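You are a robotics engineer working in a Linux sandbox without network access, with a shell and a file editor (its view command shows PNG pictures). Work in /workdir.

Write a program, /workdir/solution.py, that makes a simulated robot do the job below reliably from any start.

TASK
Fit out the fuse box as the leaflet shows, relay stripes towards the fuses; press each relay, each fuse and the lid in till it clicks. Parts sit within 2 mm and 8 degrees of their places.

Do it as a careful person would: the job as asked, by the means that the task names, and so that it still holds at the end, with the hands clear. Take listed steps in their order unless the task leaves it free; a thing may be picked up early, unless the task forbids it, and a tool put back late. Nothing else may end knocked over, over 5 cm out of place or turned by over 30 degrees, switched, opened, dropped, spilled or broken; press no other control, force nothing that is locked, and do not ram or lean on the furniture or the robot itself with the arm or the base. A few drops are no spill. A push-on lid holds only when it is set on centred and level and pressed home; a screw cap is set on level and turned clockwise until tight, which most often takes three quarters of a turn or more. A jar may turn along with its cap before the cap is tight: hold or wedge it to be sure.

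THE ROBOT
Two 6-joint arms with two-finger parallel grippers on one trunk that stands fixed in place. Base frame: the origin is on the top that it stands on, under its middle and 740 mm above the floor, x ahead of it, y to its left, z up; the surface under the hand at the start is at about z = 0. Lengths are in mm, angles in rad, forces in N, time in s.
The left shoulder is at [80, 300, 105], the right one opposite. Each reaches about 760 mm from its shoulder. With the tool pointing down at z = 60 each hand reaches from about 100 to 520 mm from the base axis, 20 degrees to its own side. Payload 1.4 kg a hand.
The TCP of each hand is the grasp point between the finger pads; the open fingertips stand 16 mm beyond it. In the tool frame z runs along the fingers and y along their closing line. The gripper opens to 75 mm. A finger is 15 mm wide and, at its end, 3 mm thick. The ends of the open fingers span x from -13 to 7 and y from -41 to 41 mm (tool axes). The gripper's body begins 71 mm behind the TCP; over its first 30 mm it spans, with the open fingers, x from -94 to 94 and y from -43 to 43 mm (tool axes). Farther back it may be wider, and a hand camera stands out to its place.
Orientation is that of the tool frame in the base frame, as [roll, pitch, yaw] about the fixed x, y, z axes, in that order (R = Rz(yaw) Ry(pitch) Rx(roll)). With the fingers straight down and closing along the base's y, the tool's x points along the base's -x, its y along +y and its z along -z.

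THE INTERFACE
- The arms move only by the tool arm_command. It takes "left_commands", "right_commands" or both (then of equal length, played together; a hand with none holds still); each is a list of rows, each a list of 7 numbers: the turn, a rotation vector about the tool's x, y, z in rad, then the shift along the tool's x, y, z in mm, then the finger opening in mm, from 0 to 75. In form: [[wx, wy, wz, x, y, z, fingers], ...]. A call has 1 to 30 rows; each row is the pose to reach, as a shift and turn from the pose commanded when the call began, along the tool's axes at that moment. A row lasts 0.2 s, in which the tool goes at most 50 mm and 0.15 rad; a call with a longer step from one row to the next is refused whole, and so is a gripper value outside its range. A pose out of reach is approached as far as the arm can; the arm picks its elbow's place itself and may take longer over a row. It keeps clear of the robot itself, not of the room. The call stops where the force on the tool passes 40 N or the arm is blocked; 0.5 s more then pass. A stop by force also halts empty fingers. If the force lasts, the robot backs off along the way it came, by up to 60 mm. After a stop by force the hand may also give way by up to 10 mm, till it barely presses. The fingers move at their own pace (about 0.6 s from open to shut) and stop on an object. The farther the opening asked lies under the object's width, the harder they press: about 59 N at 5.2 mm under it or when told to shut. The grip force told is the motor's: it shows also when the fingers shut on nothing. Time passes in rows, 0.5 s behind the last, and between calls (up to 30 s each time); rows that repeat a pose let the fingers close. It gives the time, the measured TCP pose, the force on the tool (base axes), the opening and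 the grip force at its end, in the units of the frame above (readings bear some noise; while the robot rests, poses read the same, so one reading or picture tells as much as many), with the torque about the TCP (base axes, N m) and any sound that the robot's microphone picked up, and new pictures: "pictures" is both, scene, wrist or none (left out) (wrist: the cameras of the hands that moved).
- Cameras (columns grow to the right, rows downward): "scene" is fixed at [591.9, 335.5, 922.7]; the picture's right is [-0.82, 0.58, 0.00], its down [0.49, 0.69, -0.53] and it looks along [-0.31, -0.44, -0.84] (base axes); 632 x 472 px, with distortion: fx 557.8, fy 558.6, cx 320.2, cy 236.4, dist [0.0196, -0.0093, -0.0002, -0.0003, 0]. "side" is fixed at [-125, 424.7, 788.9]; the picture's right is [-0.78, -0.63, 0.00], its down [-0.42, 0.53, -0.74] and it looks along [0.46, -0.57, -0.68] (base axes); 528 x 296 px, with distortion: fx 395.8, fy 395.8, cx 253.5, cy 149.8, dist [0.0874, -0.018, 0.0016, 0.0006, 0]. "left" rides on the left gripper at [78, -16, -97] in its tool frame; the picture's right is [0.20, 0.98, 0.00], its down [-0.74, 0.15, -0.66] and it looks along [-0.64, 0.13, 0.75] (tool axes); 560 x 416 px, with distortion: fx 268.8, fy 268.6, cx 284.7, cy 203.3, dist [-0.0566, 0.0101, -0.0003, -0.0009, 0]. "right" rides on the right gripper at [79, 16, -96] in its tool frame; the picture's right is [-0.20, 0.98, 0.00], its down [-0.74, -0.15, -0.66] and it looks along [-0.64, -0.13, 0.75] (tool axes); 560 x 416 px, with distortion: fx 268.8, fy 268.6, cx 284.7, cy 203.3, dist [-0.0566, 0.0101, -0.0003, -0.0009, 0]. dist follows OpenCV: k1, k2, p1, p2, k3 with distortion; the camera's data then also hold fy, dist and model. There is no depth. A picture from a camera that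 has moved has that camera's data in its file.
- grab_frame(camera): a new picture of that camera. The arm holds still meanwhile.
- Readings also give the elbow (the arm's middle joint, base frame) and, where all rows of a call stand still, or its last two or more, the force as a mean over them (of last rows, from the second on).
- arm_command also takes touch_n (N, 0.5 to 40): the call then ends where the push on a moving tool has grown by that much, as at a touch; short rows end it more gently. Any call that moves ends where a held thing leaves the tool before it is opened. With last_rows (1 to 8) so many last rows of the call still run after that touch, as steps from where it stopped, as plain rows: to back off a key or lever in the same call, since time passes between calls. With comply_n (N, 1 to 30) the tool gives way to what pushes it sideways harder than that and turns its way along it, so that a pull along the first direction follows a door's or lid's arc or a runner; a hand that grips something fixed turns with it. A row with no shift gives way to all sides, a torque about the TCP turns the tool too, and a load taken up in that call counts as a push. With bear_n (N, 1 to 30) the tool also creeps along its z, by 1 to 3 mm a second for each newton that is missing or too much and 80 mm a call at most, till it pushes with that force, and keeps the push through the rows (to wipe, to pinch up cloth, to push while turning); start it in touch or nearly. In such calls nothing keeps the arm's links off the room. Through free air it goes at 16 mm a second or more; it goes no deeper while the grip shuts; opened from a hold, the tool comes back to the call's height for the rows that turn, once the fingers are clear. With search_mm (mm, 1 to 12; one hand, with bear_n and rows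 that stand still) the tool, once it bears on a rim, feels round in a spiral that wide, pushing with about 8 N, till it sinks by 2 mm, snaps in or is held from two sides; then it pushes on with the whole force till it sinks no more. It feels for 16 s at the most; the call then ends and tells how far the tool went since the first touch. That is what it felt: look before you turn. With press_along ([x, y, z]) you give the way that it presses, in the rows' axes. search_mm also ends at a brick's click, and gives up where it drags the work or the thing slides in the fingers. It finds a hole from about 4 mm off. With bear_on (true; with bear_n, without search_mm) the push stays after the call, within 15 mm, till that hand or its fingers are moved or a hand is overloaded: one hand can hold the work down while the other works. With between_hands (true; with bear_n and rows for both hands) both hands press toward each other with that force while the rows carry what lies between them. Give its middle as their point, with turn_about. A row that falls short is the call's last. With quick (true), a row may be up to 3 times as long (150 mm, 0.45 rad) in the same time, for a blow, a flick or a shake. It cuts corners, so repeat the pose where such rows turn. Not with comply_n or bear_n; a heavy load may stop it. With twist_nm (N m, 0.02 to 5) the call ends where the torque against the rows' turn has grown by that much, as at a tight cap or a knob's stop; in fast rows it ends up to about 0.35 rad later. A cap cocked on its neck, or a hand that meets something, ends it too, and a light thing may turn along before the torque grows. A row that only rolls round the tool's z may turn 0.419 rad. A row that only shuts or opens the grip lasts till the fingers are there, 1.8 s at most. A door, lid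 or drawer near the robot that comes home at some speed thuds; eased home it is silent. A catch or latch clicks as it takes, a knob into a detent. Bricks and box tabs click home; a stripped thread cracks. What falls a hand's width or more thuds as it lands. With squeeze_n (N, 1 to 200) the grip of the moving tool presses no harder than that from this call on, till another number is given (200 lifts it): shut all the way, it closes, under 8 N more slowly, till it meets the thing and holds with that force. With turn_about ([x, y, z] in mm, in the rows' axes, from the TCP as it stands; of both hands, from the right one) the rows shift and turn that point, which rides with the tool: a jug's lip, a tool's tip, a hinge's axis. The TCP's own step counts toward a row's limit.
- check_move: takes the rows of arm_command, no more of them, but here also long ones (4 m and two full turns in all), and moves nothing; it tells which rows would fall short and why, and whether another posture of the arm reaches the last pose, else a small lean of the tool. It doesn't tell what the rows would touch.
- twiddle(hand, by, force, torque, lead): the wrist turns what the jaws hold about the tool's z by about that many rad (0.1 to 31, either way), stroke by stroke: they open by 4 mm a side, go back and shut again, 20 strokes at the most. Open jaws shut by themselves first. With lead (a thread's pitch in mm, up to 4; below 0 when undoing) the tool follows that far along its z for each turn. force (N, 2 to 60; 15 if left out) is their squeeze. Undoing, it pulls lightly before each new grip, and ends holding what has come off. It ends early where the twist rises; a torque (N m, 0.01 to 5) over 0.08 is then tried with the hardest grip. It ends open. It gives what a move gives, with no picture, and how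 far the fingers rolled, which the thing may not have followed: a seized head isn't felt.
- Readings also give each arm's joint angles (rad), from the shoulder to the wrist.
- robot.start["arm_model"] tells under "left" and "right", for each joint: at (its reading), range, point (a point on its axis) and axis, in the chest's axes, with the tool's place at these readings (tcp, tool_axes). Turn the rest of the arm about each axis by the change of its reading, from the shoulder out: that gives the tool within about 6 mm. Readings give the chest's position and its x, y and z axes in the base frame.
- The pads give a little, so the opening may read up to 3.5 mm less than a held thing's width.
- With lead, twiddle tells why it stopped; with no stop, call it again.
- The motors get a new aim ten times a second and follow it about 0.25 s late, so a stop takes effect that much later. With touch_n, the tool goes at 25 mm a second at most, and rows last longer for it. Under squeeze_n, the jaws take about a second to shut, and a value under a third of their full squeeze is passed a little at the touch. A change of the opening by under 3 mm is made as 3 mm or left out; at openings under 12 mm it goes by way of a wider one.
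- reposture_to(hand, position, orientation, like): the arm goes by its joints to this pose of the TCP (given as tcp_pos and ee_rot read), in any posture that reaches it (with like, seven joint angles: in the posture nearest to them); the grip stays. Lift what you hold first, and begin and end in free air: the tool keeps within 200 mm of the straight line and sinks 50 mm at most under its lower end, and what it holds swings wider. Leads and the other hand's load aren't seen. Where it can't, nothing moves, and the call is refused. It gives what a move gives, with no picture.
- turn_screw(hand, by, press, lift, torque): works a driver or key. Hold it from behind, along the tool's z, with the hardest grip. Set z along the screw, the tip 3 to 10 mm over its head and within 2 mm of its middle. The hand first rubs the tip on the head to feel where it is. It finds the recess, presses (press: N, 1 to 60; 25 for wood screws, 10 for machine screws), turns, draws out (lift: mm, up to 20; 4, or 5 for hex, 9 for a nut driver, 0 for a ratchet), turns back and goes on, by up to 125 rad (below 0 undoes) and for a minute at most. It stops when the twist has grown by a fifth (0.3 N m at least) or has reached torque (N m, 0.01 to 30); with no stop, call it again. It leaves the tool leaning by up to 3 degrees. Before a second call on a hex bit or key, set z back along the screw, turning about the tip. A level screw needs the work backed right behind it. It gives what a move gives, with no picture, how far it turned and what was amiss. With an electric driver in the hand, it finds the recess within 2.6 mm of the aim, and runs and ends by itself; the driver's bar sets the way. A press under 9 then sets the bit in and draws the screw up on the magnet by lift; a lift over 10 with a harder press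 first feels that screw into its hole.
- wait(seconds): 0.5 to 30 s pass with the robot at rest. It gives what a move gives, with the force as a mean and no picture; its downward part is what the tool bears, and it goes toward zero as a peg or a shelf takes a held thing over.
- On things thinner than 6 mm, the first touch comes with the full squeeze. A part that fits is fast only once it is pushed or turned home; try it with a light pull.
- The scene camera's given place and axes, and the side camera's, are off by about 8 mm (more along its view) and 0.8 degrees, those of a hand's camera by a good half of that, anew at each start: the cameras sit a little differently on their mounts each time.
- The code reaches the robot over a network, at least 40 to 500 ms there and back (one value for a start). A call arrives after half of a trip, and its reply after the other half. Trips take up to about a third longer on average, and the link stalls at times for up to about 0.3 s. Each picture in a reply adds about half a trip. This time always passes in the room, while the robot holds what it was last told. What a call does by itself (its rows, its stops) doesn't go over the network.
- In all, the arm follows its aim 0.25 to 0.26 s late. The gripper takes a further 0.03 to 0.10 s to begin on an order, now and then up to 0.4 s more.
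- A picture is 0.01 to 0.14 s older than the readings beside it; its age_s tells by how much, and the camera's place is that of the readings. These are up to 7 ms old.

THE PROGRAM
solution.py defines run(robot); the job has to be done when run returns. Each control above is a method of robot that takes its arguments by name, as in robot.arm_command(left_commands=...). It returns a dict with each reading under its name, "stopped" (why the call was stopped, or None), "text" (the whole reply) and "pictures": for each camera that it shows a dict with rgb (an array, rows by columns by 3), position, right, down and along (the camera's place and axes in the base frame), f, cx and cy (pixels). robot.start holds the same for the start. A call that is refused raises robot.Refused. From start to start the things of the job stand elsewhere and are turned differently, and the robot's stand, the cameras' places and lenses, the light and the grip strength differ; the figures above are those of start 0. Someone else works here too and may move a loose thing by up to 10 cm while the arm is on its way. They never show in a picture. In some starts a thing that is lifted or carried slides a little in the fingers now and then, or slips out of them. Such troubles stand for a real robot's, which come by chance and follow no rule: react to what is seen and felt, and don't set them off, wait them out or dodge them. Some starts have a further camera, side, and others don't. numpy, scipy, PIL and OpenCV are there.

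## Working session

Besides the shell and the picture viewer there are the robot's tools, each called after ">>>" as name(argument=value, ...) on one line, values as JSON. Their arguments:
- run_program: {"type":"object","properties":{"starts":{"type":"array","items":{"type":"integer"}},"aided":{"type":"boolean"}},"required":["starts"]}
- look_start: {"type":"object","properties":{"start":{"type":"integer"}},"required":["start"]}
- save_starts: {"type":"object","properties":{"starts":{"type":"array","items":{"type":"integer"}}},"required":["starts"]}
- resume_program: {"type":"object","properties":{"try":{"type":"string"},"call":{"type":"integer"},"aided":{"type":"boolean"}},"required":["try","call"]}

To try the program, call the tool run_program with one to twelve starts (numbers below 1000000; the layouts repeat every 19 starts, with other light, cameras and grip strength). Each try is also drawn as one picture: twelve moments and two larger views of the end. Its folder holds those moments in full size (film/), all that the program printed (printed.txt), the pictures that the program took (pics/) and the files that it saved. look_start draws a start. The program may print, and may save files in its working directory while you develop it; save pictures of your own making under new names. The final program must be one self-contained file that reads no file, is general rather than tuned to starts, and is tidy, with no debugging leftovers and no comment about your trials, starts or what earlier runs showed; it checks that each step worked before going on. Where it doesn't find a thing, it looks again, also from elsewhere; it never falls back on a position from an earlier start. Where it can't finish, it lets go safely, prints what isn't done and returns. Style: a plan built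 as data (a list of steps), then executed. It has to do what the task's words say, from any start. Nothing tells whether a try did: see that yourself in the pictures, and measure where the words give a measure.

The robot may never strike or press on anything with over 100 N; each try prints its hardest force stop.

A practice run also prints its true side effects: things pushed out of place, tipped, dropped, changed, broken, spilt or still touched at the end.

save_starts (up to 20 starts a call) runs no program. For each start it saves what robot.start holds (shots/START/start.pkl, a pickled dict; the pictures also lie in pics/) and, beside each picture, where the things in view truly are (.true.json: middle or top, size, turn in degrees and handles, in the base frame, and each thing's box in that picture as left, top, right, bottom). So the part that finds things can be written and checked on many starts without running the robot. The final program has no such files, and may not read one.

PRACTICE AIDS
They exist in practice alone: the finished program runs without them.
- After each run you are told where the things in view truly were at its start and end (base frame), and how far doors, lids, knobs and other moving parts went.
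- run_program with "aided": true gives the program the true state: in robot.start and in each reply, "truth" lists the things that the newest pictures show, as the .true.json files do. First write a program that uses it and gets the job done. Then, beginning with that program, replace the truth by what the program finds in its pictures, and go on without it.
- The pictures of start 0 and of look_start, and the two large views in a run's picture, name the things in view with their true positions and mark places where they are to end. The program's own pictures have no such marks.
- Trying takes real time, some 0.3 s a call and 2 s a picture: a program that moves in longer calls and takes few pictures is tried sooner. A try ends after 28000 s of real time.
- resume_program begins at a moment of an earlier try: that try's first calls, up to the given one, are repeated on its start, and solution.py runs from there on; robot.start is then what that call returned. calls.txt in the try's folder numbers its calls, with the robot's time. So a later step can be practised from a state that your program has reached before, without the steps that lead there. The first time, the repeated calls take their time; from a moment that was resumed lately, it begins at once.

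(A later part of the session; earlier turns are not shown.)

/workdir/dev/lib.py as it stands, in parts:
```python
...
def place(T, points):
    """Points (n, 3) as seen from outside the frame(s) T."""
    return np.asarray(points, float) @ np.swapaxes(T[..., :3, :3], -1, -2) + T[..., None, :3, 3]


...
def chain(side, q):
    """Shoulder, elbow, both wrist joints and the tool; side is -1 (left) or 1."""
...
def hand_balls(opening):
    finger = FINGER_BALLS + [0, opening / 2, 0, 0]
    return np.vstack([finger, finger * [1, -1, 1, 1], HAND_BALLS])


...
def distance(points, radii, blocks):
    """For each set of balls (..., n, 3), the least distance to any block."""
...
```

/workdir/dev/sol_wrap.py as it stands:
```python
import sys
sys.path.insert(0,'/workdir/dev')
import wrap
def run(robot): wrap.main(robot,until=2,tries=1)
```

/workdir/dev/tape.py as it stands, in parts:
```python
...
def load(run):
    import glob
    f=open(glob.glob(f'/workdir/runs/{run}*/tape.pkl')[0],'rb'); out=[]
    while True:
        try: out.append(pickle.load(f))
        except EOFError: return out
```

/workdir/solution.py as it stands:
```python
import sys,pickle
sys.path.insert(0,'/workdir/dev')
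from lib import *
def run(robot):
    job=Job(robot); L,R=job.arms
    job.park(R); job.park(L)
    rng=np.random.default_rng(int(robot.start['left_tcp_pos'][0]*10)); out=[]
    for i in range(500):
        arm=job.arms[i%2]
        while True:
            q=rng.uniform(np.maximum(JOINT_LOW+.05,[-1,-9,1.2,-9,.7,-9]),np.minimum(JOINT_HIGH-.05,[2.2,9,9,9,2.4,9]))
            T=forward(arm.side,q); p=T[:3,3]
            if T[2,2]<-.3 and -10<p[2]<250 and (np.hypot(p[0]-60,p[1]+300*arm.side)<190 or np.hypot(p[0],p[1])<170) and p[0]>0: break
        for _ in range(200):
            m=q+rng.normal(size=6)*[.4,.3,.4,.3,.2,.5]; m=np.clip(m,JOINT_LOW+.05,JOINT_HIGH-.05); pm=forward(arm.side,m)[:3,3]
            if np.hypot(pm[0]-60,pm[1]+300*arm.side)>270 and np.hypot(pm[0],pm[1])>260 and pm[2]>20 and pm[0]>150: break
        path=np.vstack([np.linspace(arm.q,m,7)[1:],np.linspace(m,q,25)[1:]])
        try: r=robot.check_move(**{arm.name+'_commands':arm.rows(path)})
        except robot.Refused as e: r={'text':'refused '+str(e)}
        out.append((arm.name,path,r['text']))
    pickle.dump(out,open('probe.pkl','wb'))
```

>>> run_program(starts=[0,1])

```text
start 0: the program ran to its end; ended at 210 s after 504 calls; force stops 0; side effects: none; picture: runs/022_start0/film.png
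truly, at the start (base frame, mm): fuse box middle [310.0, -190.0, 25.0], turned -90.0 degrees; red fuse middle [410.0, -51.0, 4.0], turned 2.0 degrees; yellow fuse middle [129.0, -90.0, 4.0], turned -120.0 degrees; green fuse middle [501.0, 72.0, 4.0], turned 76.0 degrees; blue fuse middle [202.0, -164.0, 4.0], turned 39.0 degrees; yellow fuse middle [358.0, 224.0, 4.0], turned -18.0 degrees; orange fuse middle [324.0, 112.0, 24.0], turned 90.0 degrees; green fuse middle [324.0, 67.0, 24.0], turned 90.0 degrees; red fuse middle [466.0, -32.0, 4.0], turned -165.0 degrees; grey relay middle [387.0, 122.0, 28.0], turned 90.0 degrees; white relay middle [387.0, 58.0, 28.0], turned 90.0 degrees; grey relay middle [449.0, -119.0, 14.0], turned -157.0 degrees; teal relay middle [282.0, 202.0, 14.0], turned 19.0 degrees; clear lid middle [309.0, -490.0, 40.0], turned 156.0 degrees; lid board middle [356.0, -443.0, 5.0], turned -90.0 degrees; black plug middle [327.0, 467.0, 8.0], turned 0.0 degrees
truly, at the end (base frame, mm): fuse box middle [310.0, -190.0, 25.0], turned -90.0 degrees; red fuse middle [410.0, -51.0, 4.0], turned 2.0 degrees; yellow fuse middle [129.0, -90.0, 4.0], turned -120.0 degrees; green fuse middle [501.0, 72.0, 4.0], turned 76.0 degrees; blue fuse middle [202.0, -164.0, 4.0], turned 39.0 degrees; yellow fuse middle [358.0, 224.0, 4.0], turned -18.0 degrees; orange fuse middle [324.0, 112.0, 24.0], turned 90.0 degrees; green fuse middle [324.0, 67.0, 24.0], turned 90.0 degrees; red fuse middle [466.0, -32.0, 4.0], turned -165.0 degrees; grey relay middle [387.0, 122.0, 28.0], turned 90.0 degrees; white relay middle [387.0, 58.0, 28.0], turned 90.0 degrees; grey relay middle [449.0, -119.0, 14.0], turned -157.0 degrees; teal relay middle [282.0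, 202.0, 14.0], turned 19.0 degrees; clear lid middle [309.0, -490.0, 40.0], turned 156.0 degrees; lid board middle [356.0, -443.0, 5.0], turned -90.0 degrees; red plug middle [292.0, 457.0, 8.0], turned 0.0 degrees

start 1: the program ran to its end; ended at 70 s after 504 calls; force stops 0; side effects: none; picture: runs/022_start1/film.png
truly, at the start (base frame, mm): fuse box middle [356.0, -124.0, 25.0], turned -174.0 degrees; red fuse middle [120.0, 232.0, 4.0], turned 155.0 degrees; yellow fuse middle [407.0, 27.0, 4.0], turned -86.0 degrees; green fuse middle [531.0, 89.0, 4.0], turned 135.0 degrees; yellow fuse middle [187.0, 36.0, 4.0], turned 97.0 degrees; orange fuse middle [324.0, 163.0, 24.0], turned 90.0 degrees; green fuse middle [324.0, 118.0, 24.0], turned 90.0 degrees; red fuse middle [445.0, 295.0, 4.0], turned -106.0 degrees; grey relay middle [387.0, 172.0, 28.0], turned 90.0 degrees; white relay middle [387.0, 108.0, 28.0], turned 90.0 degrees; grey relay middle [517.0, 205.0, 14.0], turned -123.0 degrees; teal relay middle [338.0, 296.0, 14.0], turned -61.0 degrees; clear lid middle [309.0, -408.0, 40.0], turned 153.0 degrees; lid board middle [306.0, -383.0, 5.0], turned -102.0 degrees; fuse and relay board middle [355.0, 140.0, 10.0], turned -90.0 degrees; red plug middle [257.0, 472.0, 8.0], turned 0.0 degrees
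truly, at the end (base frame, mm): fuse box middle [356.0, -124.0, 25.0], turned -174.0 degrees; red fuse middle [120.0, 232.0, 4.0], turned 155.0 degrees; yellow fuse middle [407.0, 27.0, 4.0], turned -86.0 degrees; green fuse middle [531.0, 89.0, 4.0], turned 135.0 degrees; blue fuse middle [214.0, 167.0, 4.0], turned 96.0 degrees; yellow fuse middle [187.0, 36.0, 4.0], turned 97.0 degrees; orange fuse middle [324.0, 163.0, 24.0], turned 90.0 degrees; green fuse middle [324.0, 118.0, 24.0], turned 90.0 degrees; red fuse middle [445.0, 295.0, 4.0], turned -106.0 degrees; grey relay middle [387.0, 172.0, 28.0], turned 90.0 degrees; white relay middle [387.0, 108.0, 28.0], turned 90.0 degrees; grey relay middle [517.0, 205.0, 14.0], turned -123.0 degrees; teal relay middle [338.0, 296.0, 14.0], turned -61.0 degrees; clear lid middle [309.0, -408.0, 40.0], turned 153.0 degrees; red plug middle [257.0, 472.0, 8.0], turned 0.0 degrees; lid board middle [306.0, -383.0, 5.0], turned -102.0 degrees
```

```bash
cd /workdir; cp dev/sol_wrap.py solution.py; python3 - <<'EOF'
import pickle,re,collections
P=pickle.load(open('runs/022_start0/probe.pkl','rb'))+pickle.load(open('runs/022_start1/probe.pkl','rb'))
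for a,p,t in P[:5]: print(t[:900]); print('--')
c=collections.Counter(m for a,p,t in P for m in re.findall(r'row[s]? [\d\-to ]+: ([a-zA-Z\' ]+)',t)); print(c)
EOF
```

```text
every row is in reach
--
right hand would fall short: row 19, 20, 21, 22, 23, 24, 25, 26, 27, 28, 29, 30 (row 19: the arm would meet the robot's body; short by 5.0 mm and 0.035 rad; no clear posture reaches the last pose from here)
--
left hand would fall short: row 3, 4, 5, 6, 7, 8, 9, 10, 11, 12, 13, 14, 15, 16, 17, 18, 19, 20, 21, 22, 23, 24 (row 3: the arm can't take that pose from this posture; short by 9.0 mm and 0.052 rad; another posture of the arm reaches the last pose)
--
every row is in reach
--
left hand would fall short: row 4, 5, 6, 7, 8, 9, 10, 11, 12, 13, 14, 15, 16, 17, 18, 19, 20, 21, 22, 23, 24, 25, 26, 27, 28, 29, 30 (row 4: the arm would meet the robot's body; short by 47.0 mm and 0.14 rad; no clear posture reaches the last pose from here)
--
Counter({"the arm would meet the robot's body": 500, 'joint ': 71, "the arm can't take that pose from this posture": 12, 'the arm would meet the other arm': 5})
```

```bash
cd /workdir; cat > dev/selfc.py <<'EOF'
import pickle,re,collections,sys
from lib import *
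np.set_printoptions(precision=2,suppress=True,linewidth=200)
P=pickle.load(open('/workdir/runs/022_start0/probe.pkl','rb'))+pickle.load(open('/workdir/runs/022_start1/probe.pkl','rb'))
good=[];bad=[]
for a,p,t in P:
    side=-1 if a=='left' else 1
    m=re.search(r'\(row (\d+): ([^;]+);',t)
    if not m: good+=[(side,q) for q in p[6:]]; continue
    k=int(m[1])-1
    good+=[(side,q) for q in p[6:k]]
    if 'body' in m[2] and k>6: bad.append((side,p[k],p[k-1]))
def feats(side,q):
    sh,el,pi,sw,tool=chain(side,q); H=hand_balls(75); pts=place(tool,H[:,:3]); r=H[:,3]
    b=np.array([60,-300*side]); dbase=np.hypot(*(pts[:,:2]-b).T)-r
    return pts,r,sh,el,pi,sw,tool
if __name__=='__main__':
    print(len(good),len(bad))
    for side,q,q0 in bad[:60]:
        pts,r,sh,el,pi,sw,tool=feats(side,q)
        b=np.array([60,-300*side]); d=np.hypot(*(pts[:,:2]-b).T)-r; k=d.argmin()
        dm=np.hypot(*pts[:,:2].T)-r; km=dm.argmin()
        print(side,q,'base d %.0f z %.0f ball'%(d[k],pts[k,2]),hand_balls(75)[k,:3].round(),'mast d %.0f z %.0f'%(dm[km],pts[km,2]),hand_balls(75)[km,:3].round(),'wr',pi[:3,3].round())
EOF
cd dev; python3 selfc.py
```

```text
16342 350
1 [ 1.62 -0.28  2.35  1.36  1.64  1.04] base d 64 z 65 ball [  3. -39.  15.] mast d 106 z 223 [ -44.    0. -165.] wr [  50. -109.  295.]
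1 [ 0.56 -0.99  2.57  1.11  1.63 -1.23] base d 43 z 239 ball [ -44.    0. -165.] mast d 220 z 153 [-88.  32. -80.] wr [  98. -276.  307.]
1 [1.41 0.23 2.1  1.42 2.14 1.88] base d 140 z 39 ball [  3. -39.  15.] mast d 29 z 68 [  84.   12. -126.] wr [109.  -5. 237.]
-1 [ 1.62  0.3   2.07 -0.13  2.14  0.73] base d 336 z 178 ball [ -44.    0. -165.] mast d 39 z 52 [  84.   12. -126.] wr [ 45. -11. 225.]
1 [-0.25 -0.2   2.62  1.03  1.18  1.84] base d 54 z 58 ball [-80. -50. -52.] mast d 263 z 18 [  3. -39.  15.] wr [ 228. -343.  219.]
-1 [-0.3  -1.46  2.57  0.68  1.26 -0.46] base d -12 z 282 ball [ -44.    0. -165.] mast d 283 z 282 [ -44.    0. -165.] wr [ 11. 285. 297.]
1 [ 1.48  0.08  1.99  1.06  1.66 -1.19] base d 217 z 118 ball [ -7.  50. -52.] mast d 29 z 140 [-88.  32. -80.] wr [ 87. -17. 305.]
1 [1.43 0.15 2.04 0.9  1.81 1.55] base d 241 z 77 ball [ -7. -50. -52.] mast d -15 z 109 [  84.  -12. -106.] wr [101. -10. 273.]
1 [ 0.29 -0.76  2.59  0.7   2.23 -0.28] base d 34 z 145 ball [  84.   12. -126.] mast d 289 z 231 [ -44.    0. -165.] wr [ 147. -274.  292.]
-1 [ 1.78 -1.4   2.76  1.1   2.32 -0.38] base d 0 z 202 ball [ -44.    0. -165.] mast d 172 z 148 [-88. -32. -80.] wr [ 63. 313. 260.]
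-1 [ 1.71 -0.65  2.69 -0.07  1.77 -0.02] base d 136 z 97 ball [  84.   12. -126.] mast d -7 z 181 [-53. -46. -33.] wr [ 45. 194. 258.]
1 [ 0.88 -0.53  2.56  1.15  2.08 -1.68] base d 64 z 91 ball [-80.  50. -52.] mast d 213 z 202 [ -44.    0. -165.] wr [ 145. -198.  277.]
-1 [-0.55 -0.77  2.63  1.18  2.14 -1.12] base d 62 z 208 ball [ -44.    0. -165.] mast d 344 z 208 [ -44.    0. -165.] wr [135. 346. 283.]
-1 [-0.34  0.1   2.5   1.14  2.35  1.25] base d 56 z 53 ball [  84.   12. -106.] mast d 288 z 65 [  84.   12. -126.] wr [270. 375. 189.]
1 [ 1.41 -0.07  2.47  0.84  2.12  0.69] base d 70 z 75 ball [  84.  -12. -106.] mast d 102 z 152 [ -44.    0. -165.] wr [ 93. -92. 227.]
-1 [ 0.89 -0.07  2.3   1.35  1.   -1.53] base d 98 z 116 ball [ -7. -50. -52.] mast d 134 z 149 [-88.  11. -80.] wr [207. 120. 265.]
1 [-0.57 -0.19  2.46  1.19  1.74 -0.43] base d 42 z 171 ball [  84.   12. -106.] mast d 347 z 171 [  84.   12. -106.] wr [ 225. -405.  253.]
-1 [-0.51 -0.35  2.64  0.99  1.61 -1.05] base d 55 z 59 ball [ -7. -50. -52.] mast d 339 z 51 [-80. -50. -52.] wr [194. 375. 236.]
1 [ 1.15  0.32  2.54  0.96  2.05 -0.57] base d 64 z 29 ball [ -7.  50. -52.] mast d 156 z 78 [ -44.    0. -165.] wr [153. -90. 137.]
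1 [-0.71  0.13  2.68  1.15  0.75 -1.93] base d 44 z 48 ball [ -7.  50. -52.] mast d 261 z 4 [ 3. 39. 15.] wr [ 205. -426.  154.]
-1 [-0.26  0.23  2.5   1.15  1.3  -1.33] base d 26 z 3 ball [  3. -39.  15.] mast d 287 z 61 [-80. -50. -52.] wr [286. 359. 162.]
1 [0.83 0.11 2.36 1.21 2.07 0.39] base d 45 z 153 ball [  84.  -12. -106.] mast d 213 z 154 [  84.   12. -126.] wr [ 227. -116.  213.]
-1 [-0.42 -0.97  2.58  1.1   1.68  0.62] base d 33 z 181 ball [  25.    0. -135.] mast d 231 z 152 [  84.  -12. -126.] wr [105. 320. 304.]
1 [ 1.43 -0.13  2.67 -0.66  1.17 -1.29] base d 211 z 175 ball [ -44.    0. -165.] mast d 3 z 140 [-88.  32. -80.] wr [  85. -129.  198.]
1 [-0.39 -0.18  2.6   1.06  1.94 -1.57] base d 57 z 54 ball [-80.  50. -52.] mast d 340 z 70 [-88.  32. -80.] wr [ 227. -368.  220.]
-1 [ 0.54 -0.95  2.37  1.47  2.1  -0.21] base d 5 z 248 ball [  25.    0. -135.] mast d 259 z 283 [ -44.    0. -165.] wr [ 92. 281. 355.]
1 [-0.16  0.28  2.44  1.24  1.83 -0.39] base d 36 z 28 ball [ 3. 39. 15.] mast d 325 z 66 [ -7.  50. -52.] wr [ 305. -340.  161.]
-1 [ 0.46 -0.72  2.84  0.7   0.98  1.25] base d 76 z 156 ball [ -44.    0. -165.] mast d 134 z 166 [  84.  -12. -106.] wr [138. 261. 228.]
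1 [ 1.47 -0.42  2.48  0.22  1.27 -1.4 ] base d 181 z 235 ball [ -44.    0. -165.] mast d 8 z 219 [-88. -32. -80.] wr [  75. -143.  284.]
-1 [ 1.58 -0.14  1.67  1.41  1.96  1.59] base d 202 z 241 ball [-19.  50. -52.] mast d 23 z 265 [  84.  -12. -106.] wr [ 58.  76. 436.]
1 [-0.29 -1.07  2.67  1.02  1.65  1.46] base d 39 z 219 ball [ -44.    0. -165.] mast d 239 z 163 [  84.  -12. -126.] wr [  94. -310.  284.]
1 [-0.51 -0.64  2.66  1.13  0.94  0.95] base d 66 z 125 ball [-12. -32. -80.] mast d 229 z 199 [  84.  -12. -106.] wr [ 155. -354.  265.]
-1 [ 1.21  0.23  2.23  0.32  0.7  -1.08] base d 257 z 14 ball [  84.  -12. -126.] mast d 40 z 101 [-80. -50. -52.] wr [160.  38. 209.]
1 [ 1.71 -0.54  2.54  0.7   2.16 -0.01] base d 43 z 128 ball [  84.   12. -126.] mast d 56 z 156 [-88.  32. -80.] wr [  42. -169.  285.]
-1 [ 1.51  0.1   1.65  1.37  1.24 -0.84] base d 192 z 221 ball [  84.  -12. -106.] mast d -8 z 244 [-88. -32. -80.] wr [ 78.   2. 382.]
-1 [-0.75 -0.74  2.65  1.02  1.1   1.97] base d 64 z 105 ball [-88.  32. -80.] mast d 338 z 96 [-56.  50. -52.] wr [128. 364. 275.]
-1 [ 1.68 -0.44  2.87 -0.12  2.   -0.67] base d 106 z 64 ball [  84.  -12. -126.] mast d 34 z 61 [-80. -50. -52.] wr [ 48. 187. 199.]
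1 [-0.64 -0.17  2.5   1.21  1.48 -1.68] base d 64 z 67 ball [-43.  46. -33.] mast d 332 z 91 [-80.  50. -52.] wr [ 216. -417.  240.]
-1 [-0.9   0.26  2.85  0.85  0.72  0.65] base d 34 z -11 ball [-88.  32. -80.] mast d 242 z 29 [ 3. 39. 15.] wr [157. 422. 117.]
1 [ 1.52 -0.01  2.41  0.2   1.87 -0.91] base d 195 z 110 ball [  84.   12. -126.] mast d 35 z 81 [-88.  32. -80.] wr [ 72. -73. 228.]
1 [ 0.69 -1.12  2.66  1.11  0.89  1.69] base d 27 z 223 ball [ -44.    0. -165.] mast d 121 z 144 [ 3. 39. 15.] wr [  79. -284.  289.]
1 [ 0.74 -0.17  2.48  1.24  1.41 -1.61] base d 59 z 22 ball [-6. 39. 15.] mast d 185 z 93 [-88. -32. -80.] wr [ 205. -168.  245.]
1 [1.12 0.21 2.4  1.08 1.54 1.81] base d 94 z 39 ball [-66. -48. -42.] mast d 40 z 66 [  84.   12. -126.] wr [170. -74. 182.]
1 [ 1.55  0.05  1.87  0.97  1.41 -0.76] base d 205 z 195 ball [  84.   12. -126.] mast d -4 z 162 [-56.  50. -52.] wr [ 67. -17. 343.]
-1 [-0.88 -0.15  2.45  0.93  1.52 -0.39] base d 53 z 123 ball [  84.  -12. -106.] mast d 359 z 123 [  84.  -12. -106.] wr [190. 456. 247.]
1 [-0.28 -0.52  2.59  1.01  1.5   1.03] base d 71 z 78 ball [ -7. -50. -52.] mast d 238 z 138 [  84.  -12. -106.] wr [ 188. -337.  268.]
-1 [ 1.18 -0.24  2.32  1.43  1.47 -0.69] base d 53 z 80 ball [  3. -39.  15.] mast d 127 z 145 [-88. -32. -80.] wr [137. 115. 294.]
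1 [ 1.54 -0.14  1.82  1.05  1.87  1.53] base d 230 z 331 ball [ -44.    0. -165.] mast d -5 z 277 [  52.    0. -135.] wr [ 67. -66. 400.]
-1 [-0.85 -0.98  2.55  0.92  1.38  0.12] base d -8 z 145 ball [  84.   12. -126.] mast d 278 z 150 [  84.  -12. -126.] wr [ 90. 334. 313.]
1 [ 0.17 -0.62  2.69  1.    2.23  0.92] base d 28 z 71 ball [  84.  -12. -106.] mast d 229 z 79 [  84.   12. -126.] wr [ 168. -281.  257.]
-1 [ 1.31 -0.21  2.66 -0.17  1.23 -1.05] base d 190 z 163 ball [ -44.    0. -165.] mast d 33 z 87 [-80. -50. -52.] wr [103. 139. 212.]
1 [ 1.37 -0.48  2.73  0.96  2.31 -0.7 ] base d 59 z 180 ball [  52.    0. -135.] mast d 166 z 156 [ -44.    0. -165.] wr [  85. -176.  231.]
-1 [ 0.38 -0.91  2.68  0.7   2.36  0.42] base d 26 z 98 ball [  84.   12. -126.] mast d 261 z 92 [  84.  -12. -126.] wr [119. 276. 277.]
1 [ 0.48 -0.07  2.58  0.95  1.02  0.46] base d 57 z 164 ball [  84.  -12. -126.] mast d 151 z 25 [ 3. 39. 15.] wr [ 232. -209.  207.]
1 [ 0.26 -1.18  2.46  1.28  1.71  1.94] base d 1 z 269 ball [ -44.    0. -165.] mast d 180 z 241 [  84.  -12. -126.] wr [  54. -301.  333.]
-1 [ 0.42 -0.84  2.5   1.14  1.41  0.73] base d 52 z 209 ball [  25.    0. -135.] mast d 176 z 177 [  84.  -12. -106.] wr [127. 270. 318.]
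-1 [ 0.72 -1.05  2.57  1.08  1.9  -1.95] base d 37 z 246 ball [ -44.    0. -165.] mast d 225 z 169 [-88.  32. -80.] wr [ 84. 279. 310.]
-1 [0.96 0.01 2.42 1.37 2.36 1.33] base d 59 z 88 ball [  84.   12. -106.] mast d 174 z 82 [  84.  -12. -126.] wr [192. 113. 222.]
-1 [ 0.83 -0.46  2.78  0.61  0.92  1.68] base d 105 z 147 ball [ -44.    0. -165.] mast d 89 z 181 [  84.  -12. -106.] wr [143. 209. 220.]
-1 [1.63 0.18 1.85 0.92 1.6  0.54] base d 205 z 174 ball [  84.   12. -126.] mast d -2 z 189 [   0.    0. -125.] wr [ 43. -13. 310.]
```

```bash
cd /workdir/dev; cat > t_self.py <<'EOF'
from selfc import *
def F(S):
    out=[]
    for side in (-1,1):
        q=np.array([s[1] for s in S if s[0]==side]); sh,el,pi,sw,tool=chain(side,q); H=hand_balls(75); pts=place(tool,H[:,:3]); r=H[:,3]
        loc=place(inv(sh),pts.reshape(len(q),-1,3)) if 0 else (pts-sh[:,None,:3,3])
        b=np.array([60,-300*side]); rad_=np.linalg.norm(pts[...,:2]-b,axis=-1)
        base=(np.hypot(rad_,np.maximum(pts[...,2]-90,0))-r).min(1)
        e=(el-sh)[:,None,:3,3]; t=np.clip((loc*e).sum(-1)/UPPER**2,0,1); up=(np.linalg.norm(loc-t[...,None]*e,axis=-1)-r).min(1)
        m=(np.hypot(np.maximum(pts[...,0],0),pts[...,1])-r); mast=m.min(1); foot=(np.hypot(np.hypot(pts[...,0],pts[...,1]),np.maximum(pts[...,2]-60,0))-r).min(1)
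        out.append(np.c_[base,up,mast,foot])
    return np.vstack(out)
G=F(good); B=F(bad)
print('good min/pct',np.percentile(G,[0,.2,1,3],axis=0))
for th in ([60,50,35,45],[65,55,40,50],[70,55,40,50],[70,60,42,50],[72,62,45,52],[75,65,45,55]):
    print(th,'bad missed',((B-th).min(1)>0).sum(),'of',len(B),'good lost',((G-th).min(1)<0).sum(),'of',len(G))
print(B[(B-[70,55,40,50]).min(1)>0])
EOF
python3 t_self.py
```

```text
good min/pct [[ 16.85   0.32 -23.32  26.  ]
 [ 35.9   16.62 -11.29  43.04]
 [ 52.11  31.18   8.44  60.72]
 [ 67.    44.64  34.26  83.62]]
[60, 50, 35, 45] bad missed 66 of 350 good lost 1281 of 16342
[65, 55, 40, 50] bad missed 48 of 350 good lost 1643 of 16342
[70, 55, 40, 50] bad missed 45 of 350 good lost 1672 of 16342
[70, 60, 42, 50] bad missed 39 of 350 good lost 1984 of 16342
[72, 62, 45, 52] bad missed 37 of 350 good lost 2174 of 16342
[75, 65, 45, 55] bad missed 31 of 350 good lost 2369 of 16342
[[100.22  79.96 133.9  142.25]
 [ 92.25  68.95 133.89 166.38]
 [106.24  92.51  88.75 105.17]
 [ 86.28  91.51  73.25  87.54]
 [123.81 104.31 112.44 137.44]
 [ 96.76  73.47 157.75 164.22]
 [ 83.69  70.66 340.45 341.59]
 [ 76.51  89.79 167.93 168.27]
 [ 78.67 100.93 135.44 135.44]
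 [ 75.49  59.72 137.3  150.72]
 [ 78.42  67.09 369.88 369.9 ]
 [ 72.33  70.57 148.24 149.38]
 [ 74.29  62.43  87.34  94.35]
 [100.56  76.27  97.57  97.73]
 [106.54  83.7  108.14 109.08]
 [106.35  99.34  91.84  91.84]
 [ 90.79  61.68 389.51 394.34]
 [ 81.64  62.45  85.3   96.96]
 [ 82.37  66.85 387.23 387.46]
 [ 79.4   83.36 126.08 126.08]
 [ 81.88  75.86 375.64 375.64]
 [280.32 238.27  61.06  61.06]
 [175.58 151.83  84.56 155.93]
 [ 70.62  56.55 238.48 249.82]
 [ 71.31  57.2  166.38 186.01]
 [ 80.65  59.93 165.25 181.22]
 [ 93.03  73.81 159.95 179.15]
 [ 74.39  62.23 159.92 176.65]
 [165.07 140.7   42.35 104.33]
 [ 91.42  93.46 395.6  395.6 ]
 [ 79.79  84.61 143.78 151.22]
 [ 83.71  70.37 349.16 357.94]
 [ 74.31  55.48 162.25 193.87]
 [ 79.4   58.68 142.09 142.09]
 [ 98.96  86.12  91.11 109.69]
 [117.59  97.51  67.69  67.69]
 [ 98.39  87.58 109.47 128.12]
 [143.63 127.5   60.51  62.89]
 [ 81.88  78.27 252.46 255.09]
 [ 77.06  68.25 130.51 132.42]
 [353.99 281.43  57.   203.44]
 [ 77.44  75.7  378.93 379.13]
 [ 91.73  63.01  68.95 101.66]
 [ 74.8   65.78 340.9  341.02]
 [ 85.89  72.86 305.56 305.56]]
```

```bash
cd /workdir/dev; cat >> t_self.py <<'EOF'
S=[s for side in (-1,1) for s in bad if s[0]==side]
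print()
for s,b in zip(S,B):
    if (b-[72,62,45,52]).min()>0:
        side,q,_=s; sh,el,pi,sw,tool=chain(side,q); H=hand_balls(75); pts=place(tool,H[:,:3]); r=H[:,3]
        d=np.array([distance(pts[k][None],r[k:k+1],FIXED[2:4]) for k in range(len(r))]); k=d.argmin()
        print(side,q,b.round(),'plate %.0f'%d[k],pts[k].round(),'sw',sw[:3,3].round(),'tcp',tool[:3,3].round())
EOF
python3 t_self.py | tail -38
```

```text
-1 [ 0.89 -0.07  2.3   1.35  1.   -1.53] [100.  80. 134. 142.] plate 50 [ 69. 194.  56.] sw [187. 145. 198.] tcp [100. 166.  51.]
-1 [ 0.46 -0.72  2.84  0.7   0.98  1.25] [ 92.  69. 134. 166.] plate 30 [120. 186.  29.] sw [159. 251. 157.] tcp [123. 127.  44.]
-1 [ 0.83 -0.46  2.78  0.61  0.92  1.68] [106.  93.  89. 105.] plate 16 [102. 188.  30.] sw [154. 198. 148.] tcp [73. 85. 46.]
-1 [1.13 0.22 2.36 1.11 1.53 1.16] [86. 92. 73. 88.] plate -5 [ 80. 210.   3.] sw [155. 101. 124.] tcp [ 69. 171.  -8.]
-1 [ 0.89 -0.45  2.46  1.05  0.85 -1.83] [124. 104. 112. 137.] plate 72 [ 96. 142.  52.] sw [160. 177. 220.] tcp [114. 110.  68.]
-1 [ 0.66 -0.65  2.82  0.71  0.91 -1.81] [ 97.  73. 158. 164.] plate 21 [112. 187.  26.] sw [151. 229. 156.] tcp [151. 143.   7.]
-1 [-0.44 -0.62  2.76  0.82  1.92  1.84] [ 84.  71. 340. 342.] plate 34 [129. 379.  33.] sw [168. 350. 165.] tcp [198. 383.  -1.]
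-1 [ 0.76  0.57  2.14  1.44  1.28 -1.29] [ 77.  90. 168. 168.] plate 28 [ 99. 226.  34.] sw [247. 123.  91.] tcp [132. 221.   9.]
-1 [0.4  0.37 2.61 0.89 0.67 1.  ] [ 79. 101. 135. 135.] plate -8 [ 97. 208.  -1.] sw [212. 235.  64.] tcp [ 91. 120.  24.]
-1 [-0.4   0.3   2.36  1.21  1.97 -0.48] [ 78.  67. 370. 370.] plate 11 [ 94. 373.  18.] sw [258. 383. 112.] tcp [109. 411.  30.]
-1 [0.35 0.07 2.55 1.18 0.77 1.28] [ 72.  71. 148. 149.] plate 44 [108. 231.  59.] sw [218. 242. 128.] tcp [109. 124.  68.]
-1 [ 1.44 -0.78  2.68  0.76  1.47  0.73] [74. 62. 87. 94.] plate 43 [ 61. 160.  30.] sw [ 75. 182. 203.] tcp [ 36. 131.  43.]
-1 [ 0.87 -0.62  2.86  0.55  0.99  1.52] [101.  76.  98.  98.] plate 13 [113. 190.  21.] sw [139. 207. 147.] tcp [66. 95. 38.]
-1 [ 1.67 -0.69  2.79  0.66  2.28  1.53] [107.  84. 108. 109.] plate 31 [100. 177.  39.] sw [ 48. 180. 167.] tcp [116. 117.  23.]
-1 [ 1.02 -0.16  2.57  0.83  1.12  0.88] [106.  99.  92.  92.] plate 25 [101. 171.  22.] sw [153. 147. 151.] tcp [ 44. 127.  19.]
-1 [ 0.88 -0.04  2.39  1.25  1.54  1.86] [82. 62. 85. 97.] plate 18 [ 78. 195.  24.] sw [183. 150. 174.] tcp [109. 167.  20.]
-1 [-0.82 -0.47  2.58  1.08  2.04  2.01] [ 82.  67. 387. 387.] plate 13 [109. 406.  12.] sw [154. 402. 192.] tcp [133. 437.  25.]
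-1 [0.53 0.39 2.41 1.28 0.87 1.01] [ 79.  83. 126. 126.] plate 30 [119. 230.  40.] sw [232. 199.  96.] tcp [ 79. 131.  53.]
-1 [-0.66 -0.41  2.69  0.82  1.72 -1.14] [ 82.  76. 376. 376.] plate 6 [106. 396.   4.] sw [174. 388. 160.] tcp [126. 433.   1.]
-1 [ 1.45  0.38  2.48 -0.97  1.25 -1.53] [280. 238.  61.  61.] plate 24 [ 102. -174.   10.] sw [ 96. -11. 108.] tcp [ 105. -173.   52.]
-1 [ 1.16 -0.35  2.16  1.11  1.21 -1.55] [176. 152.  85. 156.] plate 127 [121. 107.  92.] sw [139. 118. 282.] tcp [137.  77. 115.]
1 [ 0.3  -0.44  2.82  0.62  0.89  0.91] [ 93.  74. 160. 179.] plate 21 [ 115. -192.   26.] sw [ 185. -261.  135.] tcp [ 135. -139.   25.]
1 [ 0.6  -0.57  2.62  1.05  0.84 -1.3 ] [ 74.  62. 160. 177.] plate 36 [  74. -176.   34.] sw [ 164. -229.  194.] tcp [ 114. -166.   42.]
1 [-0.9   0.27  2.21  1.43  1.99  1.86] [ 91.  93. 396. 396.] plate 24 [  98. -385.   31.] sw [ 207. -487.  150.] tcp [ 117. -420.   19.]
1 [ 1.35 -0.04  2.68  0.84  2.25 -1.09] [ 80.  85. 144. 151.] plate -2 [  97. -193.   21.] sw [  94. -150.  113.] tcp [ 214. -233.   21.]
1 [-0.78  0.23  2.28  1.25  1.75  0.69] [ 84.  70. 349. 358.] plate 20 [  94. -387.   26.] sw [ 224. -463.  140.] tcp [ 134. -377.   21.]
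1 [ 0.84 -0.16  2.48  1.01  1.46  1.33] [ 99.  86.  91. 110.] plate 5 [  95. -193.    7.] sw [ 182. -163.  169.] tcp [ 109. -154.   14.]
1 [ 2.13 -0.47  2.74  0.65  2.32  1.65] [118.  98.  68.  68.] plate 29 [  36. -172.   36.] sw [ -16. -179.  155.] tcp [  34. -106.    8.]
1 [ 1.6  -0.1   2.57  1.02  2.31 -0.92] [ 98.  88. 109. 128.] plate 18 [  91. -189.   34.] sw [  56. -131.  144.] tcp [ 195. -187.   59.]
1 [ 1.6  -0.33  2.66  0.55  1.91 -1.31] [144. 127.  61.  63.] plate 50 [ 105. -151.   44.] sw [  55. -127.  158.] tcp [150. -98.  17.]
1 [ 0.65  0.39  2.36  1.3   2.11 -1.3 ] [ 82.  78. 252. 255.] plate 56 [ 144. -258.   54.] sw [ 229. -172.  100.] tcp [ 221. -330.   34.]
1 [ 0.87 -0.67  2.82  0.09  1.16  0.25] [ 77.  68. 131. 132.] plate 24 [  98. -189.   52.] sw [ 158. -184.  181.] tcp [158. -67.  55.]
1 [ 1.44 -0.12  2.03 -0.06  1.18 -1.48] [354. 281.  57. 203.] plate 225 [ 94. 175. 230.] sw [101.   8. 322.] tcp [ 99. 172. 271.]
1 [-0.63  0.1   2.39  1.16  1.8  -0.63] [ 77.  76. 379. 379.] plate 10 [ 102. -371.   15.] sw [ 227. -423.  146.] tcp [ 105. -411.   25.]
1 [ 1.77 -0.03  2.29  1.4   2.1   1.  ] [ 92.  63.  69. 102.] plate 31 [  73. -177.   29.] sw [  19. -101.  196.] tcp [  90. -189.   66.]
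1 [-0.35  0.32  2.36  1.3   1.81 -1.55] [ 75.  66. 341. 341.] plate 25 [  89. -394.   31.] sw [ 258. -371.  113.] tcp [ 123. -410.   13.]
1 [-0.63  0.1   2.45  1.23  0.82 -1.55] [ 86.  73. 306. 306.] plate 13 [ 124. -412.   27.] sw [ 212. -411.  139.] tcp [ 186. -292.   17.]
```

```bash
cd /workdir/dev; cat > t_self.py <<'EOF'
from selfc import *
def F(S):
    out=[]
    for side in (-1,1):
        q=np.array([s[1] for s in S if s[0]==side]); sh,el,pi,sw,tool=chain(side,q); H=hand_balls(75); pts=place(tool,H[:,:3]); r=H[:,3]
        loc=(pts-sh[:,None,:3,3])
        b=np.array([60,-300*side]); rad_=np.linalg.norm(pts[...,:2]-b,axis=-1)
        base=(np.hypot(rad_,np.maximum(pts[...,2]-90,0))-r)
        e=(el-sh)[:,None,:3,3]; t=np.clip((loc*e).sum(-1)/UPPER**2,0,1); up=(np.linalg.norm(loc-t[...,None]*e,axis=-1)-r)
        mast=np.hypot(pts[...,0],pts[...,1])-r; foot=(np.hypot(np.hypot(pts[...,0],pts[...,1]),np.maximum(pts[...,2]-50,0))-r)
        o=np.maximum(abs(np.abs(pts)-[60,300,0])-[36,101,20],0); plate=np.linalg.norm(o,axis=-1)-r
        D=np.stack([base,up,mast,foot,plate],-1); nf=2*len(FINGER_BALLS)
        out.append(np.concatenate([D[:,g].min(1) for g in (slice(0,nf),slice(nf,nf+16),slice(nf+16,nf+22),slice(nf+22,None))],-1))
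    return np.vstack(out)
G=F(good); B=F(bad)
print('good min/pct'); print(np.percentile(G,[0,.05,.2],axis=0).reshape(3,4,5).round())
th=np.percentile(G,0.02,axis=0)
def cost(th): return 12*((B-th).min(1)>0).sum()+((G-th).min(1)<0).sum()
for it in range(6):
    for k in range(20):
        c=[(cost(th+np.eye(20)[k]*d),d) for d in np.arange(-20,21,2)]; th[k]+=min(c)[1]
print(th.reshape(4,5).round(),((B-th).min(1)>0).sum(),((G-th).min(1)<0).sum()); print(np.sort((B-th).min(1))[-30:].round(),np.percentile((G-th).min(1),[0,.05,.2,1]))
EOF
python3 t_self.py | tail -38
```

```text
good min/pct
[[[ 17.  44. -10.  39. -12.]
  [ 36.  37. -18.  53.  -9.]
  [ 34.  19. -20.  52.   2.]
  [ 20.   0. -20.  27. -23.]]

 [[ 41.  49.  -4.  52.  -4.]
  [ 54.  43.  -8.  62.   8.]
  [ 58.  36. -13.  63.  18.]
  [ 28.   7. -13.  39.  -5.]]

 [[ 54.  52.   6.  58.   1.]
  [ 62.  50.   6.  75.  21.]
  [ 61.  42.   6.  79.  37.]
  [ 37.  17.  -2.  51.  13.]]]
[[ -51.   52.    3.   57.   13.]
 [ -34.   55.    9.   67. -117.]
 [ -42.   41.   -3.   77.  -70.]
 [  60.   40.   -6.   45.   12.]] 25 733
[-1. -0. -0. -0. -0.  1.  2.  3.  4.  4.  4.  5.  5.  5.  7.  7.  9.  9. 10. 14. 16. 16. 18. 22. 26. 29. 40. 48. 49. 75.] [-39.9  -34.45 -27.5  -15.86]
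```

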